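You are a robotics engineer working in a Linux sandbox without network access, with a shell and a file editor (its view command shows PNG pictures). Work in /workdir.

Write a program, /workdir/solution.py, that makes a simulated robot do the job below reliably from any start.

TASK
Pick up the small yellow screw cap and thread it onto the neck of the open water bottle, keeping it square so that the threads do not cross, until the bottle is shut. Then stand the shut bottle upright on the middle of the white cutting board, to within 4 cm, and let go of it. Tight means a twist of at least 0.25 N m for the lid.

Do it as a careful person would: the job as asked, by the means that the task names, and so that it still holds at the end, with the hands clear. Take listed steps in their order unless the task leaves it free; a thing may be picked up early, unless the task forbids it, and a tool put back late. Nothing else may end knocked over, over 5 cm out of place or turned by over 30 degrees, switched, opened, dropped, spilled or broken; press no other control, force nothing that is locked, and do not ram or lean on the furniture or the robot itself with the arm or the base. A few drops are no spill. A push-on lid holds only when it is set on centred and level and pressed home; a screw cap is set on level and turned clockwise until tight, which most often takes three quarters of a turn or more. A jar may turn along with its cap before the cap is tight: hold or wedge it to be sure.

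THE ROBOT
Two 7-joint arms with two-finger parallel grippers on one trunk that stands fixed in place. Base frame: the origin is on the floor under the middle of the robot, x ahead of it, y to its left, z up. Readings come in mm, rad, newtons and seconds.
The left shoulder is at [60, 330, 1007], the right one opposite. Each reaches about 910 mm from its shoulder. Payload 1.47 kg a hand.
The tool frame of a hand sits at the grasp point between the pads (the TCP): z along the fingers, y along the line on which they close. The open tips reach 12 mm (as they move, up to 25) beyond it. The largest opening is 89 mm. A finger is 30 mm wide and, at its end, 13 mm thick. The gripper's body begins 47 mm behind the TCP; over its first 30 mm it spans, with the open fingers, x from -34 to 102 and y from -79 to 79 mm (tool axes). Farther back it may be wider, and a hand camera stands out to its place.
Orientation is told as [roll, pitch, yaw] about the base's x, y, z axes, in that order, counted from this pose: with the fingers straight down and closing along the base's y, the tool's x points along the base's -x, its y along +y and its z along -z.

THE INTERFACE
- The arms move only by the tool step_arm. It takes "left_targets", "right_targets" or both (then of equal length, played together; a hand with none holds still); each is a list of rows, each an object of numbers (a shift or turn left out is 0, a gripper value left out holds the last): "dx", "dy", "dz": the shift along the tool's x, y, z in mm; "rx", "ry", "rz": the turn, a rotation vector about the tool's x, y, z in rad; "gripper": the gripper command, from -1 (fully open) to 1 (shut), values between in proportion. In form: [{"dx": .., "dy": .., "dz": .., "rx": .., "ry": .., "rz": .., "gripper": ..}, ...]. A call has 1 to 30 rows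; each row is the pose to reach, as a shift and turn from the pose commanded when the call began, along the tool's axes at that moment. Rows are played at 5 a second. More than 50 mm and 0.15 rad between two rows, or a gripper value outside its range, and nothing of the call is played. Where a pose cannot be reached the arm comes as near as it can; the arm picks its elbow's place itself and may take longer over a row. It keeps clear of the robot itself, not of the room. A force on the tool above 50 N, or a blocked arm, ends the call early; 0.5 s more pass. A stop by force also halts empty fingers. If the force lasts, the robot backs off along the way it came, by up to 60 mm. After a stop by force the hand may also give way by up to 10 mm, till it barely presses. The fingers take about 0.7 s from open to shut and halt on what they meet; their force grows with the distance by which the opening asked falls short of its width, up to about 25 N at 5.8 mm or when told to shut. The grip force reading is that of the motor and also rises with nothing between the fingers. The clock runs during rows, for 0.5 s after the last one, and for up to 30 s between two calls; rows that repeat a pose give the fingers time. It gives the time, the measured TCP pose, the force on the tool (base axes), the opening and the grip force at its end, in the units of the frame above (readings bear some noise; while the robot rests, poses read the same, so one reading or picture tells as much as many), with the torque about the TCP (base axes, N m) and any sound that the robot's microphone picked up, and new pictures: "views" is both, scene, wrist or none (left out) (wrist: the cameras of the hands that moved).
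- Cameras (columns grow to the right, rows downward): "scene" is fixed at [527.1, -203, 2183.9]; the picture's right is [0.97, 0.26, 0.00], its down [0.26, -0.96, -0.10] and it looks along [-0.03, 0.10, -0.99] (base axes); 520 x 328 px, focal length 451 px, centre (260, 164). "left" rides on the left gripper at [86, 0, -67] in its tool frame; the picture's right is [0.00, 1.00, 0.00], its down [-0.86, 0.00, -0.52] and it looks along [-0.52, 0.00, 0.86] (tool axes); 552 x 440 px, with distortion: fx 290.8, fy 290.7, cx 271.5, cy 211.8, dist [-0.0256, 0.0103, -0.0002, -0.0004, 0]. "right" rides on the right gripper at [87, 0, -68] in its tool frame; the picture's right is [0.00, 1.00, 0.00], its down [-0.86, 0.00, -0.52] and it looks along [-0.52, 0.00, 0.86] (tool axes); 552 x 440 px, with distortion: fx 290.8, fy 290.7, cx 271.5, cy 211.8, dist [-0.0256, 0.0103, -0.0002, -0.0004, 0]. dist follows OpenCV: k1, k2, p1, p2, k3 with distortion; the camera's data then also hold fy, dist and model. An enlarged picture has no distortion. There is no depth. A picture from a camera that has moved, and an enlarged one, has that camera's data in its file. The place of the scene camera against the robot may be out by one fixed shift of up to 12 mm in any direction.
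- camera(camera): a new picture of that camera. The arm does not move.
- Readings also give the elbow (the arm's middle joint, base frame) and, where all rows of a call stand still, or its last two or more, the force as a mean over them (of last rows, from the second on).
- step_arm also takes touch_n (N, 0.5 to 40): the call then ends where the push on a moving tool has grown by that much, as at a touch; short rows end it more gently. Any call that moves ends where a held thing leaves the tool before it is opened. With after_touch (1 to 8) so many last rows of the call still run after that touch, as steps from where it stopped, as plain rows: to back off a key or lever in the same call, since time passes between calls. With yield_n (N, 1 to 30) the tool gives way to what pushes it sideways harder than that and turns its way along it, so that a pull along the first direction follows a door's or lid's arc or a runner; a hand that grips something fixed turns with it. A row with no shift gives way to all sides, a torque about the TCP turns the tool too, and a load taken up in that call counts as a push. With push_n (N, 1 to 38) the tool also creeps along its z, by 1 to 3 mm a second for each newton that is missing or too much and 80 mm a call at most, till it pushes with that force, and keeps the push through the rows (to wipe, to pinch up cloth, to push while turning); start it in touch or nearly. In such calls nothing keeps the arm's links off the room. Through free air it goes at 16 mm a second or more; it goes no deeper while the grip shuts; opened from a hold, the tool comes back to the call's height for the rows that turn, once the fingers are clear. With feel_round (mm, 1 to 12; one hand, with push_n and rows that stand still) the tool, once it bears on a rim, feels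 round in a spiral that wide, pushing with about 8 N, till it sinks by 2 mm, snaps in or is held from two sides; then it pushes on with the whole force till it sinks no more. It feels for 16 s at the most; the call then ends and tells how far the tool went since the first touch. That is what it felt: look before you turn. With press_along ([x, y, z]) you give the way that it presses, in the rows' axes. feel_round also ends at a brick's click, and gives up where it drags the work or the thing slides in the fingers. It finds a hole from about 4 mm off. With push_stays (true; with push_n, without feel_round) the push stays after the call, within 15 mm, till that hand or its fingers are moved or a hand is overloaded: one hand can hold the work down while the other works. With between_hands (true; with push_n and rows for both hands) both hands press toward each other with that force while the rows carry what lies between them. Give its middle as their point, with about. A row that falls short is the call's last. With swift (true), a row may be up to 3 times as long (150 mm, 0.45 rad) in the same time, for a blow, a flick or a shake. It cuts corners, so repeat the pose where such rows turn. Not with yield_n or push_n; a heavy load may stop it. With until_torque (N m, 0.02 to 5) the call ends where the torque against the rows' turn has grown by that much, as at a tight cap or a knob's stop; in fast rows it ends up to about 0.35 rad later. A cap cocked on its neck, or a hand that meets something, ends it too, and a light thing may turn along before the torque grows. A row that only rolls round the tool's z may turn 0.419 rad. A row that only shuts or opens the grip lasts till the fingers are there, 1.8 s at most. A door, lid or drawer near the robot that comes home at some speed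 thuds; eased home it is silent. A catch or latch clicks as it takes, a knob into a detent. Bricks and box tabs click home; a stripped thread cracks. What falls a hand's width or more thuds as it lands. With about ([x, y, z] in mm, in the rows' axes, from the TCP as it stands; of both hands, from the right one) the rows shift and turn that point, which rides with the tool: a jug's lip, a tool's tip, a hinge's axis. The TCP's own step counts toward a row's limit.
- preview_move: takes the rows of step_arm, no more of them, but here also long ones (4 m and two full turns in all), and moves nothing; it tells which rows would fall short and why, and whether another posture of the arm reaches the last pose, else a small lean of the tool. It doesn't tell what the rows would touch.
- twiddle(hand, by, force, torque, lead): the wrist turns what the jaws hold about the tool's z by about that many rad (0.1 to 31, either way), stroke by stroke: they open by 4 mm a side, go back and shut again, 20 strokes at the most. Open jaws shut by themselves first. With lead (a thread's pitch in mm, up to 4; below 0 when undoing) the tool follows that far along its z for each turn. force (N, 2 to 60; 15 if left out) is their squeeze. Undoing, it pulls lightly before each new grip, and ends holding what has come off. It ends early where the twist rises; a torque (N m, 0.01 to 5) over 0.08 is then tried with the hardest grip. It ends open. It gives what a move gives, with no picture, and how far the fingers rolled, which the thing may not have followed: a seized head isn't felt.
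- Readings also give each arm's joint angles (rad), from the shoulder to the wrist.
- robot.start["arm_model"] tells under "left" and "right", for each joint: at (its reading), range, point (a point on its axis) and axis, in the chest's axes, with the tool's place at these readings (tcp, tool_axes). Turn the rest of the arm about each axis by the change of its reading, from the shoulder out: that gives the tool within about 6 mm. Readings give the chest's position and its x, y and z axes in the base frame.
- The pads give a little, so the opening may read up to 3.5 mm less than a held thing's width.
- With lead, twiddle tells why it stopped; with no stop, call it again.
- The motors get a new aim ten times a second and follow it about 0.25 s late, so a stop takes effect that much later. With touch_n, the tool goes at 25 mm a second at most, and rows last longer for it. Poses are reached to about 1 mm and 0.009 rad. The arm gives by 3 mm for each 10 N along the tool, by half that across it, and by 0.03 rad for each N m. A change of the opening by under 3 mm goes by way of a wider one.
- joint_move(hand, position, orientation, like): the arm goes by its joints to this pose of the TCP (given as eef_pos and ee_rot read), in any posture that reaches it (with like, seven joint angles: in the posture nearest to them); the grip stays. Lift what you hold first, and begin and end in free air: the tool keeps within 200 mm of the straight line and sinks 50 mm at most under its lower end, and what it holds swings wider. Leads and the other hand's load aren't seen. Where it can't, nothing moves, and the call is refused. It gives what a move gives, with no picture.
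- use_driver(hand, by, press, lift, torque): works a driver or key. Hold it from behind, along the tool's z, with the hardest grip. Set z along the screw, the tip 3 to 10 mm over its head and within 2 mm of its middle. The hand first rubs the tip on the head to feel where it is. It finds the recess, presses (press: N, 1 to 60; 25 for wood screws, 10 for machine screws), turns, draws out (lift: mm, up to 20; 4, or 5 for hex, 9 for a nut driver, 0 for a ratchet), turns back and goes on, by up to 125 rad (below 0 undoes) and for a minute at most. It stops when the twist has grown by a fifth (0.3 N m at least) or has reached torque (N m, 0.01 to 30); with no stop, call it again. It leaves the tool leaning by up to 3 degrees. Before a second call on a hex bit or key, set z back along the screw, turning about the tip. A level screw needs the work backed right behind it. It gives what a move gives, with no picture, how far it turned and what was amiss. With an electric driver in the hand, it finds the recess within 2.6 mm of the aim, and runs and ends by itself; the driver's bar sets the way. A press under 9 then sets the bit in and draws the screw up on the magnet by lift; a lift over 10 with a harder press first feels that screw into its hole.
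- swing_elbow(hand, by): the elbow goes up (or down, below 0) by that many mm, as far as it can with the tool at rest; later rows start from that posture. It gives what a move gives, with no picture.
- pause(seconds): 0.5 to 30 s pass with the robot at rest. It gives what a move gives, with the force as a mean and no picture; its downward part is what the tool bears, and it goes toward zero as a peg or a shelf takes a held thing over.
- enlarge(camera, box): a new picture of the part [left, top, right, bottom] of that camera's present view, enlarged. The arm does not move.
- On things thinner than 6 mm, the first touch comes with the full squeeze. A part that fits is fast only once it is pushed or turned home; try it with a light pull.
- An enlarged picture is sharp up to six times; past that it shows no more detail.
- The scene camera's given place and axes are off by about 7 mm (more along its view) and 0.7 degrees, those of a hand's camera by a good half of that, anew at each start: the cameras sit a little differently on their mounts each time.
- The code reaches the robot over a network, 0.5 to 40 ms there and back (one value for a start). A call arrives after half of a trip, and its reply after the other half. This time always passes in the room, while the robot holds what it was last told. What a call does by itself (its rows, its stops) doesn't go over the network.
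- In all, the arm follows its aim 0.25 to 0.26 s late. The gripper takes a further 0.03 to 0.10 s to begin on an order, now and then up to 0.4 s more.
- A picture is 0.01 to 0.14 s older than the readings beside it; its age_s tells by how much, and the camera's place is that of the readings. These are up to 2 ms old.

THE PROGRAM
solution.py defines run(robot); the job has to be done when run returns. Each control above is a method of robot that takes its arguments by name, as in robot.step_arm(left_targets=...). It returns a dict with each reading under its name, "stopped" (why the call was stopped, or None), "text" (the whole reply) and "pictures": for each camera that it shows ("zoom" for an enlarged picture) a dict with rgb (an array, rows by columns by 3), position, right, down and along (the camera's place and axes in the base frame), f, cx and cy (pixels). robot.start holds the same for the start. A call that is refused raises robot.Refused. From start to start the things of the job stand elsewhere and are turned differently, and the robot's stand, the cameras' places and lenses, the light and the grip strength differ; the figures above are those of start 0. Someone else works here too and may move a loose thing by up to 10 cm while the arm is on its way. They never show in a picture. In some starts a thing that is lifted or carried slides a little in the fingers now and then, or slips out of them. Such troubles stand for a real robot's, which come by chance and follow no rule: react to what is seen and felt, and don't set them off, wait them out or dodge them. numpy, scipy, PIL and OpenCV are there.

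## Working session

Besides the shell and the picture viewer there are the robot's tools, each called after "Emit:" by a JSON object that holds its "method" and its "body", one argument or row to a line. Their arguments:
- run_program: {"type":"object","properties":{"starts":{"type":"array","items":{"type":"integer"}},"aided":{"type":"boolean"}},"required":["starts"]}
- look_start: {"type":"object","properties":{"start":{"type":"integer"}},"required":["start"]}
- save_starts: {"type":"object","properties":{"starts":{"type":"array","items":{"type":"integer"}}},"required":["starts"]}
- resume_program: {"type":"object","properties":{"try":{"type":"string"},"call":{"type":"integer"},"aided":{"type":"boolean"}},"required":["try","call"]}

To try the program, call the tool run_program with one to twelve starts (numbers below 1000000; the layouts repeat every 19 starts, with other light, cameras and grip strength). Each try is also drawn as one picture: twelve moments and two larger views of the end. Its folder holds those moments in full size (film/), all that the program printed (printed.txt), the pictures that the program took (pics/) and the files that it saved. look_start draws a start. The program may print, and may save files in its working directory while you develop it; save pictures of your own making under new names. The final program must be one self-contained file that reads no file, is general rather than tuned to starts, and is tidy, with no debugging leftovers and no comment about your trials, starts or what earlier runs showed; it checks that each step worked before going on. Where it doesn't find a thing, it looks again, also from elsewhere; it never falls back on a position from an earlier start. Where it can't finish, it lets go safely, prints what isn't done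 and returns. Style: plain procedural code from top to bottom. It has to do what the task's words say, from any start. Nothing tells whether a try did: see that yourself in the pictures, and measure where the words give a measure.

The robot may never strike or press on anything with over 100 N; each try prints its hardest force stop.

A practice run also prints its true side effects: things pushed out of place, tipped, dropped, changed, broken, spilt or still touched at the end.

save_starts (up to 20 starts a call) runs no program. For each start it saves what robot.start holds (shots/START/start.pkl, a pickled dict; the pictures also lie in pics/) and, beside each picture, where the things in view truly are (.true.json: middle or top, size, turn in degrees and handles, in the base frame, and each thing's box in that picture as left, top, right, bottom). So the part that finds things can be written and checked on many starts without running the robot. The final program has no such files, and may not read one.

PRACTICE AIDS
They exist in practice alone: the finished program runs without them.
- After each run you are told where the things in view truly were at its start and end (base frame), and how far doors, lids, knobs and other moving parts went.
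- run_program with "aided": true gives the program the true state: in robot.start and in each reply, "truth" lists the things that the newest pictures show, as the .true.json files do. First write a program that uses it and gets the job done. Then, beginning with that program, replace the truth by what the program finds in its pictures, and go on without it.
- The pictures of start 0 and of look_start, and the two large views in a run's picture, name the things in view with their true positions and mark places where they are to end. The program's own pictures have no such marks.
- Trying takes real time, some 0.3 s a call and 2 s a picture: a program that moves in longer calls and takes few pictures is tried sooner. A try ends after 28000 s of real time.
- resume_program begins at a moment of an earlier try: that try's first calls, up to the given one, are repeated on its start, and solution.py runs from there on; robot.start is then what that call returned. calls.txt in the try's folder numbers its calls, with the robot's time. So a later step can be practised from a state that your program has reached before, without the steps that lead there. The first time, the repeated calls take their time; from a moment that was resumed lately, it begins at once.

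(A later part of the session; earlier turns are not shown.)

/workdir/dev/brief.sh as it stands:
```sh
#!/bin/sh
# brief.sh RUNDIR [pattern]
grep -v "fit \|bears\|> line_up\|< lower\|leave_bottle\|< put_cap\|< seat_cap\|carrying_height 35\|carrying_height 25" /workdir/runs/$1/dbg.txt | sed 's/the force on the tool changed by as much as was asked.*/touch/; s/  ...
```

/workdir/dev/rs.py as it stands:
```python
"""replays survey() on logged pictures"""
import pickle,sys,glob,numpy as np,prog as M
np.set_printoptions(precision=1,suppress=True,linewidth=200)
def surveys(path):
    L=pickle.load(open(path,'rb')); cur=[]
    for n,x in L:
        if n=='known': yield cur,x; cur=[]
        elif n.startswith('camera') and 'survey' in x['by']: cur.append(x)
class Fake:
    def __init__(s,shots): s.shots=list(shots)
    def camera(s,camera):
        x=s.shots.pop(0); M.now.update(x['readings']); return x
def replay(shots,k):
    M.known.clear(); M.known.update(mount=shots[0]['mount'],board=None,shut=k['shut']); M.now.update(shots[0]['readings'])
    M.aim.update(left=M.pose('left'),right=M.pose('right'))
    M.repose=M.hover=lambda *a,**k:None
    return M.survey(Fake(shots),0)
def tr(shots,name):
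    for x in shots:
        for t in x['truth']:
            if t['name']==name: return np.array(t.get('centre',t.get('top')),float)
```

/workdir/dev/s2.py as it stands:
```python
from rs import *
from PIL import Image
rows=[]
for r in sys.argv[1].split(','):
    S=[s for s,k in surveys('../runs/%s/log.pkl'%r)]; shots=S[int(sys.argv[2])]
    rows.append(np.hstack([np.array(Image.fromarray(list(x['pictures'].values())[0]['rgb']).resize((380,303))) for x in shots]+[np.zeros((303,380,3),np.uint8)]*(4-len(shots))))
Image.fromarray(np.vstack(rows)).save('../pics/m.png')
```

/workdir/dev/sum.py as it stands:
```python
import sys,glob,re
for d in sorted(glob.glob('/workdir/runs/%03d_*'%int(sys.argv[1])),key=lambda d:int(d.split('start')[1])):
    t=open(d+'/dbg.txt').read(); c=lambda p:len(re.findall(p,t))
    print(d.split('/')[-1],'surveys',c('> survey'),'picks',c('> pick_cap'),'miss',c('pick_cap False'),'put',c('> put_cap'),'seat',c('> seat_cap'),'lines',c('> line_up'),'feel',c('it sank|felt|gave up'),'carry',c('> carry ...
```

Emit:
{"method": "run_program", "body": {
  "starts": [106,107,108,109,110,111,112,113,114,115,116,117],
  "aided": true
}}

```text
start 106: the program ran to its end; ended at 600 s after 237 calls; force stops 0; side effects: bottle/cap was dropped, not set down; picture: runs/025_start106/film.png
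truly, at the start (base frame, mm): water bottle middle [481.0, 163.0, 848.0], turned 102.0 degrees; board top [506.0, -214.0, 751.0], turned 2.0 degrees
truly, at the end (base frame, mm): water bottle middle [508.0, -207.0, 857.0], turned 104.0 degrees; board top [506.0, -214.0, 751.0], turned 2.0 degrees; lid middle [508.0, -207.0, 961.0], turned 150.0 degrees; part-peeled melon middle [784.0, 205.0, 794.0], turned 157.0 degrees; tool rest middle [791.0, 22.0, 761.0], turned -179.0 degrees; data lead plug middle [706.0, 395.0, 745.0], turned -179.0 degrees; plastic board middle [506.0, -214.0, 745.0], turned 2.0 degrees; lead sleeve middle [645.0, 433.0, 745.0], turned -177.0 degrees; power lead plug middle [723.0, 418.0, 745.0], turned 157.0 degrees; red lead middle [685.0, 430.0, 745.0]
The bottle is shut and stands on the middle of the board.

start 107: the program ran to its end; ended at 538 s after 225 calls; force stops 0; side effects: bottle/cap was dropped, not set down; picture: runs/025_start107/film.png
truly, at the start (base frame, mm): water bottle middle [509.0, 244.0, 848.0], turned -72.0 degrees; board top [630.0, -200.0, 752.0], turned -90.0 degrees
truly, at the end (base frame, mm): water bottle middle [630.0, -187.0, 858.0], turned -85.0 degrees; board top [630.0, -200.0, 752.0], turned -90.0 degrees; part-peeled melon middle [734.0, 205.0, 794.0], turned 157.0 degrees; lid middle [630.0, -188.0, 962.0], turned 75.0 degrees; data lead plug middle [656.0, 395.0, 745.0], turned -179.0 degrees; power lead plug middle [673.0, 418.0, 745.0], turned 157.0 degrees; red lead middle [635.0, 430.0, 745.0]; lead sleeve middle [595.0, 433.0, 745.0], turned -177.0 degrees; tool rest middle [741.0, 21.0, 761.0], turned -179.0 degrees; data lead middle [586.0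, 531.0, 744.0]; power lead middle [607.0, 570.0, 745.0]
The bottle is shut and stands on the middle of the board.

start 108: the program ran to its end; ended at 705 s after 269 calls; force stops 0; side effects: bottle/cap was dropped, not set down; picture: runs/025_start108/film.png
truly, at the start (base frame, mm): water bottle middle [406.0, -221.0, 846.0], turned -112.0 degrees; board top [630.0, -250.0, 752.0], turned -90.0 degrees; lid middle [600.0, 100.0, 748.0], turned 180.0 degrees
truly, at the end (base frame, mm): water bottle middle [633.0, -250.0, 858.0], turned -116.0 degrees; board top [630.0, -251.0, 752.0], turned -90.0 degrees; lid middle [633.0, -250.0, 962.0], turned 30.0 degrees; part-peeled melon middle [734.0, 155.0, 794.0], turned 157.0 degrees; data lead plug middle [656.0, 345.0, 745.0], turned -179.0 degrees; power lead plug middle [673.0, 368.0, 745.0], turned 157.0 degrees; red lead middle [635.0, 380.0, 745.0]; tool rest middle [741.0, -29.0, 761.0], turned -179.0 degrees; lead sleeve middle [595.0, 383.0, 745.0], turned -177.0 degrees; plastic board middle [630.0, -250.0, 746.0], turned -90.0 degrees
The bottle is shut and stands on the middle of the board.

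start 109: the program ran to its end; ended at 310 s after 129 calls; force stops 0; side effects: bottle/cap was dropped, not set down; picture: runs/025_start109/film.png
truly, at the start (base frame, mm): water bottle middle [479.0, 107.0, 848.0], turned 103.0 degrees; board top [691.0, -157.0, 751.0], turned 2.0 degrees
truly, at the end (base frame, mm): water bottle middle [700.0, -151.0, 857.0], turned 85.0 degrees; board top [691.0, -157.0, 751.0], turned 2.0 degrees; part-peeled melon middle [784.0, 255.0, 794.0], turned 157.0 degrees; lid middle [700.0, -151.0, 961.0], turned -82.0 degrees; tool rest middle [791.0, 71.0, 761.0], turned -179.0 degrees; data lead plug middle [706.0, 445.0, 745.0], turned -179.0 degrees
The bottle is shut and stands on the middle of the board.

start 110: the program ran to its end; ended at 326 s after 153 calls; force stops 0; side effects: none; picture: runs/025_start110/film.png
truly, at the start (base frame, mm): water bottle middle [444.0, 114.0, 848.0], turned 35.0 degrees; board top [612.0, -278.0, 751.0], turned -4.0 degrees
truly, at the end (base frame, mm): water bottle middle [540.0, -21.0, 848.0], turned 35.0 degrees; board top [612.0, -278.0, 751.0], turned -4.0 degrees; part-peeled melon middle [684.0, 155.0, 794.0], turned 157.0 degrees; data lead plug middle [606.0, 345.0, 745.0], turned -179.0 degrees; power lead plug middle [623.0, 368.0, 745.0], turned 157.0 degrees; red lead middle [585.0, 380.0, 745.0]; lead sleeve middle [545.0, 383.0, 745.0], turned -177.0 degrees; plastic board middle [612.0, -278.0, 745.0], turned -4.0 degrees; data lead middle [536.0, 481.0, 744.0]
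Not done: shutting the bottle and standing it on the board (the cap could not be found within reach).

start 111: the program ran to its end; ended at 304 s after 146 calls; force stops 0; side effects: none; picture: runs/025_start111/film.png
truly, at the start (base frame, mm): water bottle middle [440.0, 260.0, 848.0], turned -64.0 degrees; board top [647.0, -211.0, 751.0], turned 163.0 degrees
truly, at the end (base frame, mm): water bottle middle [541.0, 41.0, 848.0], turned -64.0 degrees; board top [647.0, -211.0, 751.0], turned 163.0 degrees; part-peeled melon middle [734.0, 205.0, 794.0], turned 157.0 degrees; lid middle [703.0, 145.0, 748.0], turned 176.0 degrees; data lead plug middle [656.0, 395.0, 745.0], turned -179.0 degrees; power lead plug middle [673.0, 418.0, 745.0], turned 157.0 degrees; red lead middle [635.0, 430.0, 745.0]; lead sleeve middle [595.0, 433.0, 745.0], turned -177.0 degrees; tool rest middle [741.0, 21.0, 761.0], turned -179.0 degrees
Not done: shutting the bottle and standing it on the board (the cap could not be found within reach).

start 112: the program ran to its end; ended at 548 s after 220 calls; force stops 0; side effects: bottle/cap was dropped, not set down; picture: runs/025_start112/film.png
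truly, at the start (base frame, mm): water bottle middle [502.0, 221.0, 848.0], turned 108.0 degrees; board top [705.0, -207.0, 751.0], turned -180.0 degrees
truly, at the end (base frame, mm): water bottle middle [701.0, -208.0, 857.0], turned 86.0 degrees; board top [705.0, -207.0, 751.0], turned -180.0 degrees; part-peeled melon middle [734.0, 205.0, 794.0], turned 157.0 degrees; lid middle [701.0, -208.0, 961.0], turned -110.0 degrees; tool rest middle [741.0, 22.0, 761.0], turned -179.0 degrees; data lead plug middle [656.0, 395.0, 745.0], turned -179.0 degrees; power lead plug middle [673.0, 418.0, 745.0], turned 157.0 degrees; red lead middle [635.0, 430.0, 745.0]; lead sleeve middle [595.0, 433.0, 745.0], turned -177.0 degrees
The bottle is shut and stands on the middle of the board.

start 113: the program ran to its end; ended at 460 s after 191 calls; force stops 0; side effects: bottle/cap was dropped, not set down; picture: runs/025_start113/film.png
truly, at the start (base frame, mm): water bottle middle [479.0, 137.0, 848.0], turned 66.0 degrees; board top [630.0, -200.0, 752.0], turned -90.0 degrees; plastic board middle [630.0, -200.0, 746.0], turned -90.0 degrees
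truly, at the end (base frame, mm): water bottle middle [630.0, -190.0, 858.0], turned 65.0 degrees; board top [630.0, -200.0, 752.0], turned -90.0 degrees; lid middle [630.0, -191.0, 962.0], turned 58.0 degrees; part-peeled melon middle [734.0, 205.0, 794.0], turned 157.0 degrees; tool rest middle [741.0, 21.0, 761.0], turned -179.0 degrees; data lead plug middle [656.0, 395.0, 745.0], turned -179.0 degrees; power lead plug middle [673.0, 418.0, 745.0], turned 157.0 degrees; red lead middle [635.0, 430.0, 745.0]; lead sleeve middle [595.0, 433.0, 745.0], turned -177.0 degrees
The bottle is shut and stands on the middle of the board.

start 114: the program ran to its end; ended at 298 s after 153 calls; force stops 0; side effects: bottle/cap on the floor; picture: runs/025_start114/film.png
truly, at the start (base frame, mm): water bottle middle [432.0, -178.0, 846.0], turned 11.0 degrees; board top [741.0, -221.0, 751.0], turned -5.0 degrees
truly, at the end (base frame, mm): water bottle middle [541.0, 39.0, 848.0], turned 12.0 degrees; board top [741.0, -221.0, 751.0], turned -5.0 degrees; part-peeled melon middle [784.0, 155.0, 794.0], turned 157.0 degrees; data lead plug middle [706.0, 345.0, 745.0], turned -179.0 degrees; lead sleeve middle [645.0, 383.0, 745.0], turned -177.0 degrees; red lead middle [685.0, 380.0, 745.0]; power lead plug middle [723.0, 368.0, 745.0], turned 157.0 degrees; data lead middle [636.0, 481.0, 744.0]
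Not done: shutting the bottle and standing it on the board (the cap could not be found within reach).

start 115: the program ran to its end; ended at 676 s after 263 calls; force stops 0; side effects: bottle/cap was dropped, not set down; picture: runs/025_start115/film.png
truly, at the start (base frame, mm): water bottle middle [365.0, 97.0, 846.0], turned 60.0 degrees; board top [674.0, -243.0, 751.0], turned 0.0 degrees
truly, at the end (base frame, mm): water bottle middle [668.0, -243.0, 857.0], turned 29.0 degrees; lid middle [668.0, -243.0, 961.0], turned -136.0 degrees; part-peeled melon middle [734.0, 205.0, 794.0], turned 157.0 degrees; tool rest middle [741.0, 21.0, 761.0], turned -179.0 degrees; data lead plug middle [656.0, 395.0, 745.0], turned -179.0 degrees; power lead plug middle [673.0, 418.0, 745.0], turned 157.0 degrees; red lead middle [635.0, 430.0, 745.0]; lead sleeve middle [595.0, 433.0, 745.0], turned -177.0 degrees
The bottle is shut and stands on the middle of the board.

start 116: the program ran to its end; ended at 319 s after 155 calls; force stops 1, the hardest at 64 N; side effects: none; picture: runs/025_start116/film.png
truly, at the start (base frame, mm): water bottle middle [468.0, 145.0, 848.0], turned -97.0 degrees; board top [734.0, -250.0, 751.0], turned 165.0 degrees; lid middle [550.0, 100.0, 748.0], turned 180.0 degrees
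truly, at the end (base frame, mm): water bottle middle [481.0, 1.0, 848.0], turned -98.0 degrees; board top [734.0, -250.0, 751.0], turned 165.0 degrees; part-peeled melon middle [684.0, 155.0, 794.0], turned 157.0 degrees; data lead plug middle [606.0, 345.0, 745.0], turned -179.0 degrees; lid middle [610.0, 131.0, 748.0], turned 145.0 degrees; power lead plug middle [623.0, 368.0, 745.0], turned 157.0 degrees; red lead middle [585.0, 380.0, 745.0]; lead sleeve middle [545.0, 383.0, 745.0], turned -177.0 degrees; data lead middle [536.0, 481.0, 744.0]
Not done: shutting the bottle and standing it on the board (the cap could not be found within reach).

start 117: the program ran to its end; ended at 725 s after 279 calls; force stops 0; side effects: bottle/cap was dropped, not set down; picture: runs/025_start117/film.png
truly, at the start (base frame, mm): water bottle middle [446.0, -193.0, 846.0], turned -164.0 degrees; board top [630.0, -250.0, 752.0], turned -90.0 degrees; plastic board middle [630.0, -250.0, 746.0], turned -90.0 degrees; lid middle [600.0, 100.0, 748.0], turned 180.0 degrees
truly, at the end (base frame, mm): water bottle middle [634.0, -246.0, 858.0], turned -176.0 degrees; board top [630.0, -250.0, 752.0], turned -90.0 degrees; lid middle [634.0, -247.0, 962.0], turned 57.0 degrees; part-peeled melon middle [734.0, 155.0, 794.0], turned 157.0 degrees; data lead plug middle [656.0, 345.0, 745.0], turned -179.0 degrees; power lead plug middle [673.0, 368.0, 745.0], turned 157.0 degrees; red lead middle [635.0, 380.0, 745.0]; tool rest middle [741.0, -29.0, 761.0], turned -179.0 degrees; lead sleeve middle [595.0, 383.0, 745.0], turned -177.0 degrees; plastic board middle [630.0, -250.0, 746.0], turned -90.0 degrees
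The bottle is shut and stands on the middle of the board.
```

```bash
cd /workdir/dev; python sum.py 25
```

```text
025_start106 surveys 4 picks 7 miss 0 put 4 seat 1 lines 3 feel 0 carry 5 legs 5 grasp 1 short 0 left tool 0 | The bottle is shut and stands on the middle of the board.  end t 599.7
025_start107 surveys 6 picks 6 miss 1 put 2 seat 1 lines 3 feel 0 carry 3 legs 5 grasp 2 short 0 left tool 2 | The bottle is shut and stands on the middle of the board.  end t 538.2
025_start108 surveys 6 picks 9 miss 1 put 3 seat 3 lines 5 feel 0 carry 4 legs 4 grasp 1 short 0 left tool 3 | The bottle is shut and stands on the middle of the board.  end t 704.5
025_start109 surveys 4 picks 3 miss 0 put 0 seat 1 lines 3 feel 0 carry 1 legs 1 grasp 1 short 0 left tool 0 | The bottle is shut and stands on the middle of the board.  end t 310.1
025_start110 surveys 6 picks 1 miss 0 put 0 seat 0 lines 0 feel 0 carry 1 legs 1 grasp 1 short 0 left tool 0 | Not done: shutting the bottle and standing it on the board (the cap co  end t 325.9
025_start111 surveys 6 picks 1 miss 0 put 0 seat 0 lines 0 feel 0 carry 1 legs 1 grasp 1 short 0 left tool 0 | Not done: shutting the bottle and standing it on the board (the cap co  end t 304.4
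025_start112 surveys 4 picks 6 miss 0 put 3 seat 1 lines 3 feel 0 carry 5 legs 5 grasp 1 short 0 left tool 0 | The bottle is shut and stands on the middle of the board.  end t 547.6
025_start113 surveys 4 picks 5 miss 0 put 2 seat 1 lines 3 feel 0 carry 3 legs 5 grasp 1 short 0 left tool 0 | The bottle is shut and stands on the middle of the board.  end t 459.5
025_start114 surveys 6 picks 1 miss 0 put 0 seat 0 lines 0 feel 0 carry 1 legs 1 grasp 1 short 1 left tool 0 | Not done: shutting the bottle and standing it on the board (the cap co  end t 297.8
025_start115 surveys 6 picks 9 miss 1 put 4 seat 2 lines 4 feel 0 carry 2 legs 2 grasp 1 short 0 left tool 3 | The bottle is shut and stands on the middle of the board.  end t 675.6
025_start116 surveys 6 picks 1 miss 0 put 0 seat 0 lines 0 feel 0 carry 1 legs 1 grasp 1 short 1 left tool 0 | Not done: shutting the bottle and standing it on the board (the cap co  end t 319.3
025_start117 surveys 5 picks 13 miss 5 put 4 seat 2 lines 4 feel 0 carry 3 legs 3 grasp 1 short 2 left tool 2 | The bottle is shut and stands on the middle of the board.  end t 724.6
```

```bash
cd /workdir; for s in 110 111 114 116; do echo == $s; sh dev/brief.sh 025_start$s 190 | sed -n '/TEST DROP/,$p' | grep -v "cap_patch None\|< examine_cap None\|survey True\|> survey" | head -24; done; for d in runs/025_*; do grep -A4 "TEST DROP" $d/dbg.txt | grep -m2 "true\] lid" | tr -s ' ' | tr '\n' ' '; echo; done
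```

```text
== 110
 TEST DROP 0.8167505615164117
 [true] lid [500. 1. 758.] tilt 90
 < cap_rise None
 > fetch_cap (()) t130
 board [ 608. -280. 751.] bottle ([540. -20. 955.]) cap ([548. -20. 754.], [496. -4. 754.]) obst 1385
 > examine_cap ([548. -20. 754.]) t145
 > examine_cap ([496. -4. 754.]) t152
 < cap_patch ([500.57 -0.48 754. ], 20.89, -0.96)
 board [ 612. -280. 751.] bottle ([540. -24. 955.]) cap ([556. -20. 754.], [532. -76. 752.], [500. -4. 754.], [748. 120. 754.]) obst 1098
 > examine_cap ([556. -20. 754.]) t190
 > examine_cap ([532. -76. 752.]) t198
 > examine_cap ([500. -4. 754.]) t202
 < cap_patch ([500.52 -0.37 754. ], 20.46, -0.96)
 > examine_cap ([748. 120. 754.]) t212
 board [ 612. -280. 751.] bottle ([544. -24. 955.], [ 560. -404. 964.], [ 548. -232. 964.]) cap ([500. -4. 754.], [552. -12. 754.], [ 608. -408. 763.], [572. -48. 754.]) obst 1647
 > examine_cap ([500. -4. 754.]) t237
 < cap_patch ([500.41 -0.55 754. ], 20.56, -0.96)
 > examine_cap ([552. -12. 754.]) t248
 > examine_cap ([572. -48. 754.]) t255
 board [ 612. -280. 751.] bottle ([540. -24. 955.]) cap ([548. -20. 754.], [500. -4. 754.], [ 648. -412. 763.], [544. -60. 754.]) obst 1347
 > examine_cap ([548. -20. 754.]) t278
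 > examine_cap ([500. -4. 754.]) t285
 < cap_patch ([500.37 -0.53 754. ], 20.72, -0.95)
 > examine_cap ([544. -60. 754.]) t291
== 111
 TEST DROP 0.007246012607557306
 [true] lid [703. 145. 748.] tilt 0
 < cap_rise None
 > fetch_cap (()) t132
 board [ 644. -212. 751.] bottle ([540. 40. 955.]) cap ([700. 140. 754.], [ 672. -352. 763.], [656. -24. 752.], [644. 96. 754.]) obst 1695
 > examine_cap ([700. 140. 754.]) t147
 > examine_cap ([656. -24. 752.]) t153
 > examine_cap ([644. 96. 754.]) t155
 board [ 644. -212. 751.] bottle ([540. 40. 955.]) cap ([532. 16. 754.], [700. 140. 754.], [544. 60. 754.], [612. 44. 754.]) obst 1395
 > examine_cap ([532. 16. 754.]) t185
 > examine_cap ([700. 140. 754.]) t194
 > examine_cap ([544. 60. 754.]) t199
 > examine_cap ([612. 44. 754.]) t201
 board [ 644. -208. 751.] bottle ([540. 40. 955.], [ 576. -156. 964.], [ 632. -176. 964.]) cap ([696. 136. 754.], [544. 44. 754.], [684. 256. 754.], [696. 192. 754.]) obst 1694
 > examine_cap ([696. 136. 754.]) t226
 > examine_cap ([544. 44. 754.]) t232
 > examine_cap ([684. 256. 754.]) t234
 > examine_cap ([696. 192. 754.]) t236
 board [ 644. -208. 751.] bottle ([540. 40. 955.]) cap ([696. 140. 754.], [544. 32. 754.], [ 676. -352. 763.], [644. 100. 754.]) obst 1630
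 > examine_cap ([696. 140. 754.]) t260
 > examine_cap ([544. 32. 754.]) t267
 > examine_cap ([644. 100. 754.]) t270
 board [ 644. -212. 751.] bottle ([540. 40. 955.]) cap ([528. 12. 754.], [700. 140. 754.], [544. 60. 754.], [620. -88. 763.]) obst 1395
 Not done: shutting the bottle and standing it on the board (the cap could not be found within reach).
== 114
 TEST DROP 0.9925204193550732
 [true] lid [538. 43. 956.] tilt 31
 < cap_rise None
 [true] lid [536. 42. 980.] tilt 31
 [true] lid [537. 42. 972.] tilt 31
 [true] lid [534. 43. 974.] tilt 23
 TEST DROP 0.6982673515249496
 [true] lid [ 427. -137. 756.] tilt 90
 < cap_rise None
 > fetch_cap (()) t139
 board [ 740. -228. 751.] bottle ([540. 40. 955.], [ 580. -104. 964.]) cap ([740. 192. 754.], [648. 84. 754.], [748. 128. 754.], [656. -32. 754.]) obst 2038
 > examine_cap ([740. 192. 754.]) t154
 > examine_cap ([648. 84. 754.]) t159
 > examine_cap ([748. 128. 754.]) t161
 > examine_cap ([656. -32. 754.]) t162
 #85 step_arm right [581.8, -119.8, 1001.1] w 88.7 F [1.1, -5.3, -7.8] stopped in row 12 (right hand): the arm was blocked; the commanded pose is now the measure []
 #91 SHORT left [ 490. 60. 1130.] [ 491.2 62.9 1139.3] q [ 0.61 0.13 -0.07 1.39 0.04 1.61 -2.29]
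 board [ 740. -224. 751.] bottle ([540. 36. 955.]) cap ([540. 64. 754.], [884. 164. 754.], [816. 96. 754.], [620. -92. 763.]) obst 1473
 > examine_cap ([540. 64. 754.]) t191
 > examine_cap ([620. -92. 763.]) t199
 board [ 740. -224. 751.] bottle ([540. 40. 955.], [ 612. -204. 964.]) cap ([556. 36. 754.], [684. -8. 754.], [680. 140. 754.], [428. -16. 752.]) obst 2352
 > examine_cap ([556. 36. 754.]) t223
 > examine_cap ([684. -8. 754.]) t229
 > examine_cap ([680. 140. 754.]) t231
== 116
 TEST DROP 0.3096913956969993
 [true] lid [610. 131. 748.] tilt 0
 < cap_rise None
 > fetch_cap (()) t132
 board [ 732. -248. 751.] bottle ([480. 0. 955.]) cap ([604. 128. 754.], [480. 12. 754.], [548. 32. 754.], [564. -80. 752.]) obst 1582
 > examine_cap ([604. 128. 754.]) t146
 > examine_cap ([480. 12. 754.]) t153
 > examine_cap ([548. 32. 754.]) t155
 > examine_cap ([564. -80. 752.]) t158
 [true] water bottle [481. 1. 848.] tilt 0
 #77 step_arm right [479.2, -103.9, 1035.4] w 88.9 F [-0.8, -1.1, -0.1] stopped in row 10 (left hand): the force on the tool passed its limit at 64 N (the reading []
 #81 SHORT left [ 470. 270. 1140.] [ 469.3 268.8 1155.9] q [ 0.47 -0.19 -0.32 1.7 0.02 1.62 -2.71]
 board [ 732. -248. 751.] bottle ([480. 0. 955.]) cap ([604. 128. 754.], [752. 120. 754.], [472. 12. 754.], [548. 168. 754.]) obst 1266
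 > examine_cap ([604. 128. 754.]) t186
 > examine_cap ([752. 120. 754.]) t192
 > examine_cap ([472. 12. 754.]) t194
 > examine_cap ([548. 168. 754.]) t198
 board [ 728. -248. 751.] bottle ([480. 0. 955.]) cap ([600. 128. 754.], [480. -8. 754.], [604. 56. 754.], [568. 76. 754.]) obst 1722
 > examine_cap ([600. 128. 754.]) t223
 > examine_cap ([480. -8. 754.]) t230
 > examine_cap ([604. 56. 754.]) t235
 > examine_cap ([568. 76. 754.]) t239
 board [ 728. -248. 751.] bottle ([480. 0. 955.]) cap ([604. 128. 754.], [480. 4. 754.], [560. 56. 754.], [572. 104. 754.]) obst 1519
 > examine_cap ([604. 128. 754.]) t273
 [true] lid [673. -16. 748.] tilt 180  [true] lid [511. 264. 748.] tilt 180 
 [true] lid [579. 91. 748.] tilt 180  [true] lid [506. 230. 748.] tilt 0 
 [true] lid [532. 54. 748.] tilt 0  [true] lid [512. 79. 748.] tilt 180 
 [true] lid [676. 175. 748.] tilt 0  [true] lid [640. 120. 748.] tilt 0 
 [true] lid [500. 1. 758.] tilt 90 
 [true] lid [703. 145. 748.] tilt 0 
 [true] lid [654. 80. 748.] tilt 180  [true] lid [471. 135. 748.] tilt 0 
 [true] lid [595. 120. 748.] tilt 0  [true] lid [566. 80. 748.] tilt 180 
 [true] lid [538. 43. 956.] tilt 31  [true] lid [ 427. -137. 756.] tilt 90 
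 [true] lid [601. 96. 748.] tilt 180  [true] lid [530. 272. 748.] tilt 0 
 [true] lid [610. 131. 748.] tilt 0 
 [true] lid [684. 86. 748.] tilt 0  [true] lid [576. 277. 748.] tilt 0 
```

```bash
cd /workdir/dev; python s2.py 025_start110,025_start111,025_start116 3
```

```text
(no output)
```

View /workdir/pics/m.png

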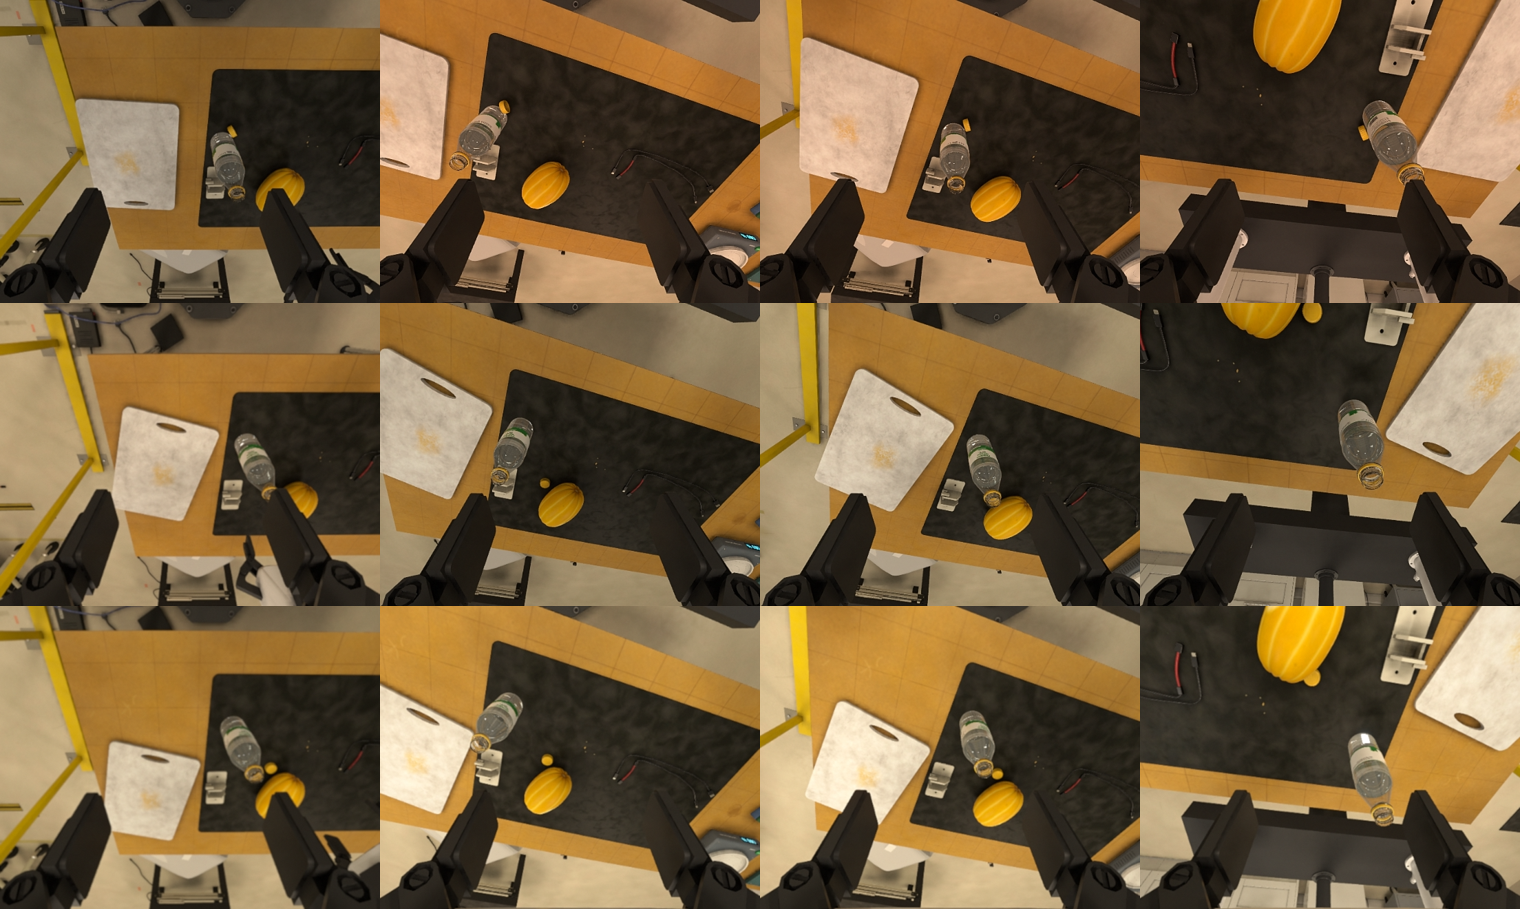

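```bash
cd /workdir; for s in 117 106; do echo == $s; sh dev/brief.sh 025_start$s 170 | sed -n '/TEST DROP/,$p' | grep "pick_cap\|#\|> carry\|> put\|DROP\|< examine_cap (" | grep -v "pick_cap True" | head -64 | sed 's/step_arm//; s/stopped in row//'; done
```

```text
== 117
 TEST DROP 0.7001620229385402
 < examine_cap ([683.83 87.23 748.4 ], [0. 0. 1.])
 > pick_cap ([683.83 87.23 748.4 ], 4.55, -0.44, (3, 0, 25)) t152
 #70  left [684.9, 94.5, 806.9] w 49.9 F [-0.1, -0.7, 1.0]  3 (left hand): touch
 < pick_cap False
 < examine_cap ([683.75 86.98 748.4 ], [0. 0. 1.])
 > pick_cap ([683.75 86.98 748.4 ], 1.35, 0.44, (-3, 0, 25)) t173
 #79  left [685.7, 94.8, 806.2] w 50.2 F [0.0, 0.2, 1.0]  3 (left hand): touch
 < pick_cap False
 < examine_cap ([683.73 86.99 748.4 ], [0. 0. 1.])
 > pick_cap ([683.73 86.99 748.4 ], 2.15, 0.44, (-3, 0, 25)) t198
 #86  left [679.7, 93.3, 845.5] w 49.8 F [-0.4, -0.3, 1.7]  7 (left hand): touch
 < pick_cap False
 < examine_cap ([684.12 87.06 748.4 ], [0. 0. 1.])
 > pick_cap ([684.12 87.06 748.4 ], 2.95, 0.44, (-3, 0, 25)) t217
 #93  left [677.7, 86.3, 831.5] w 49.7 F [-1.1, -0.9, 1.1]  7 (left hand): touch
 < pick_cap False
 < examine_cap ([683.8 87.14 748.4 ], [0. 0. 1.])
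 > pick_cap ([683.8 87.14 748.4 ], 3.75, 0.44, (-3, 0, 25)) t234
 #102 SHORT left [677.36 82.66 772.33] [684.1 88.5 781.9] q [ 0.9 0.87 -0.56 1.57 0.02 0.59 1.16]
 #104 SHORT left [ 684.07 88.53 1005. ] [680.7 81.7 995.2] q [ 0.94 0.61 -0.64 1.35 -0.03 1.06 1.06]
 < pick_cap False
 < examine_cap ([683.87 87.12 748.4 ], [0. 0. 1.])
 > carry_bottle ([500. 100. 742.], arr(1775, 3)) t258
 #112  right [499.9, 99.2, 838.3] w 58.7 F [-0.4, -0.6, -2.9]  3 (right hand): touch
 > pick_cap ([683.87 87.12 748.4 ], 0.95, -0.44, (3, 0, 25)) t273
 > put_cap (-0.44, (3, 0, 25)) t295
 #127  left [505.8, 295.0, 774.1] w 31.4 F [0.7, 0.1, 0.1]  16 (left hand): touch
 < examine_cap ([499.14 301.31 748.4 ], [0. 0. 1.])
 > pick_cap ([499.14 301.31 748.4 ], 0.35, 0.00, (0, 0, 20.00)) t322
 TEST DROP 0.39416244352170116
 < examine_cap ([575.49 278.1 748.4 ], [0. 0. 1.])
 > pick_cap ([575.49 278.1 748.4 ], 0.35, 0.00, (0, 0, 20.00)) t386
 #167  left [540.4, 196.0, 1005.6] w 0.1 F [-0.6, -1.1, 0.8]  11 (left hand): the held thing left the tool; the commanded pose is now the []
 < examine_cap ([579.08 270.88 748.4 ], [-0. -0. -1.])
 > pick_cap ([579.08 270.88 748.4 ], 0.35, -0.44, (3, 0, 25)) t444
 > put_cap (1.13, (3, 0, 25)) t471
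 #190  left [472.7, 342.8, 1005.7] w 0.0 F [0.2, -0.3, 0.2]  15 (left hand): the held thing left the tool; the commanded pose is now the []
 < examine_cap ([492.42 318.66 748.4 ], [-0. -0. -1.])
 > pick_cap ([492.42 318.66 748.4 ], 0.35, -0.44, (3, 0, 25)) t488
 > put_cap (1.13, (3, 0, 25)) t515
 #208  left [472.3, 343.6, 766.5] w 30.7 F [-0.1, 0.1, 0.3]  10 (left hand): touch
 < examine_cap ([478.85 321.84 757.8 ], [ 0.32 -0.95 0. ])
 > pick_cap ([478.85 321.84 757.8 ], 1.89, -0.44, (-11, 0, 21.30)) t546
 > put_cap (1.13, (-11, 0, 21.30)) t571
 #228  left [475.9, 333.5, 767.8] w 31.2 F [0.4, 0.2, 0.8]  16 (left hand): touch
 < examine_cap ([479.61 322.13 748.4 ], [0. 0. 1.])
 > pick_cap ([479.61 322.13 748.4 ], 0.35, 0.00, (0, 0, 20.00)) t600
 #250  left [500.7, 103.9, 974.0] w 31.5 F [-0.5, -0.3, 0.5]  10 (left hand): touch
 #256 twiddle left [500.8, 104.1, 972.5] w 47.5 F [1.0, -0.3, 0.5] the twist at the wrist rose to the torque asked for ['fingers rolled: 4.451']
 > carry_bottle ([ 632. -252. 751.], arr(1745, 3)) t679
 #262  right [633.1, -251.6, 870.1] w 58.7 F [0.1, -0.1, -3.3]  14 (right hand): touch
 #263  right [633.1, -251.7, 870.1] w 58.7 F [-0.4, 0.9, -4.4]  2 (right hand): touch
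== 106
 TEST DROP 0.09095389766095408
 < examine_cap ([672.09 -17.38 746.4 ], [-0. -0. -1.])
 > carry_bottle ([420. -40. 740.], arr(1728, 3)) t143
 #71  right [420.0, -39.3, 835.1] w 59.2 F [1.3, 0.3, -4.2]  5 (right hand): touch
 > pick_cap ([672.09 -17.38 746.4 ], 0.35, -0.44, (3, 0, 25)) t161
 > put_cap (1.13, (3, 0, 25)) t182
 #85  left [512.7, 302.7, 768.2] w 31.6 F [-0.4, -1.0, 0.5]  7 (left hand): touch
 < examine_cap ([520.54 281.17 757.8 ], [ 0.34 -0.94 0. ])
 > carry_bottle ([420. -40. 740.], arr(1728, 3)) t218
 #98  right [419.7, -39.1, 835.6] w 59.1 F [0.6, -0.2, -3.7]  3 (right hand): touch
 > pick_cap ([520.54 281.17 757.8 ], 1.92, -0.44, (-11, 0, 21.30)) t229
 > put_cap (1.13, (-11, 0, 21.30)) t253
 #113  left [515.8, 294.4, 767.4] w 31.1 F [-0.4, -0.5, 1.0]  17 (left hand): touch
 < examine_cap ([521.54 279.66 748.4 ], [0. 0. 1.])
 > carry_bottle ([540. 120. 742.], arr(1728, 3)) t286
 #124  right [539.8, 120.3, 836.8] w 59.1 F [1.0, 0.7, -3.6]  3 (right hand): touch
 > pick_cap ([521.54 279.66 748.4 ], 0.35, 0.00, (0, 0, 20.00)) t305
 TEST DROP 0.8063960231777724
 < examine_cap ([512.42 262.64 748.4 ], [-0. -0. -1.])
 > pick_cap ([512.42 262.64 748.4 ], 3.35, -0.44, (3, 0, 25)) t374
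 > put_cap (1.13, (3, 0, 25)) t395
 #167  left [502.2, 376.2, 766.8] w 31.6 F [0.7, 0.0, 0.5]  10 (left hand): touch
 < examine_cap ([519.51 359.73 757.8 ], [ 0.75 -0.67 -0. ])
 > pick_cap ([519.51 359.73 757.8 ], 2.41, -0.44, (-11, 0, 21.30)) t424
 > put_cap (1.13, (-11, 0, 21.30)) t447
 #186  left [509.2, 369.4, 768.9] w 30.9 F [-0.9, -0.5, 0.4]  16 (left hand): touch
 < examine_cap ([519.88 360.25 748.4 ], [0. 0. 1.])
 > pick_cap ([519.88 360.25 748.4 ], 0.35, 0.00, (0, 0, 20.00)) t475
 #207  left [538.1, 126.2, 974.2] w 31.6 F [0.7, 0.0, 0.4]  11 (left hand): touch
 #213 twiddle left [540.3, 125.7, 971.2] w 47.9 F [0.7, 0.1, -0.4] the twist at the wrist rose to the torque asked for ['fingers rolled: 4.468']
 > carry_bottle ([ 508. -212. 751.], arr(1757, 3)) t554
 #220  right [508.2, -212.3, 846.0] w 59.3 F [-0.4, -1.1, -3.6]  18 (right hand): touch
```

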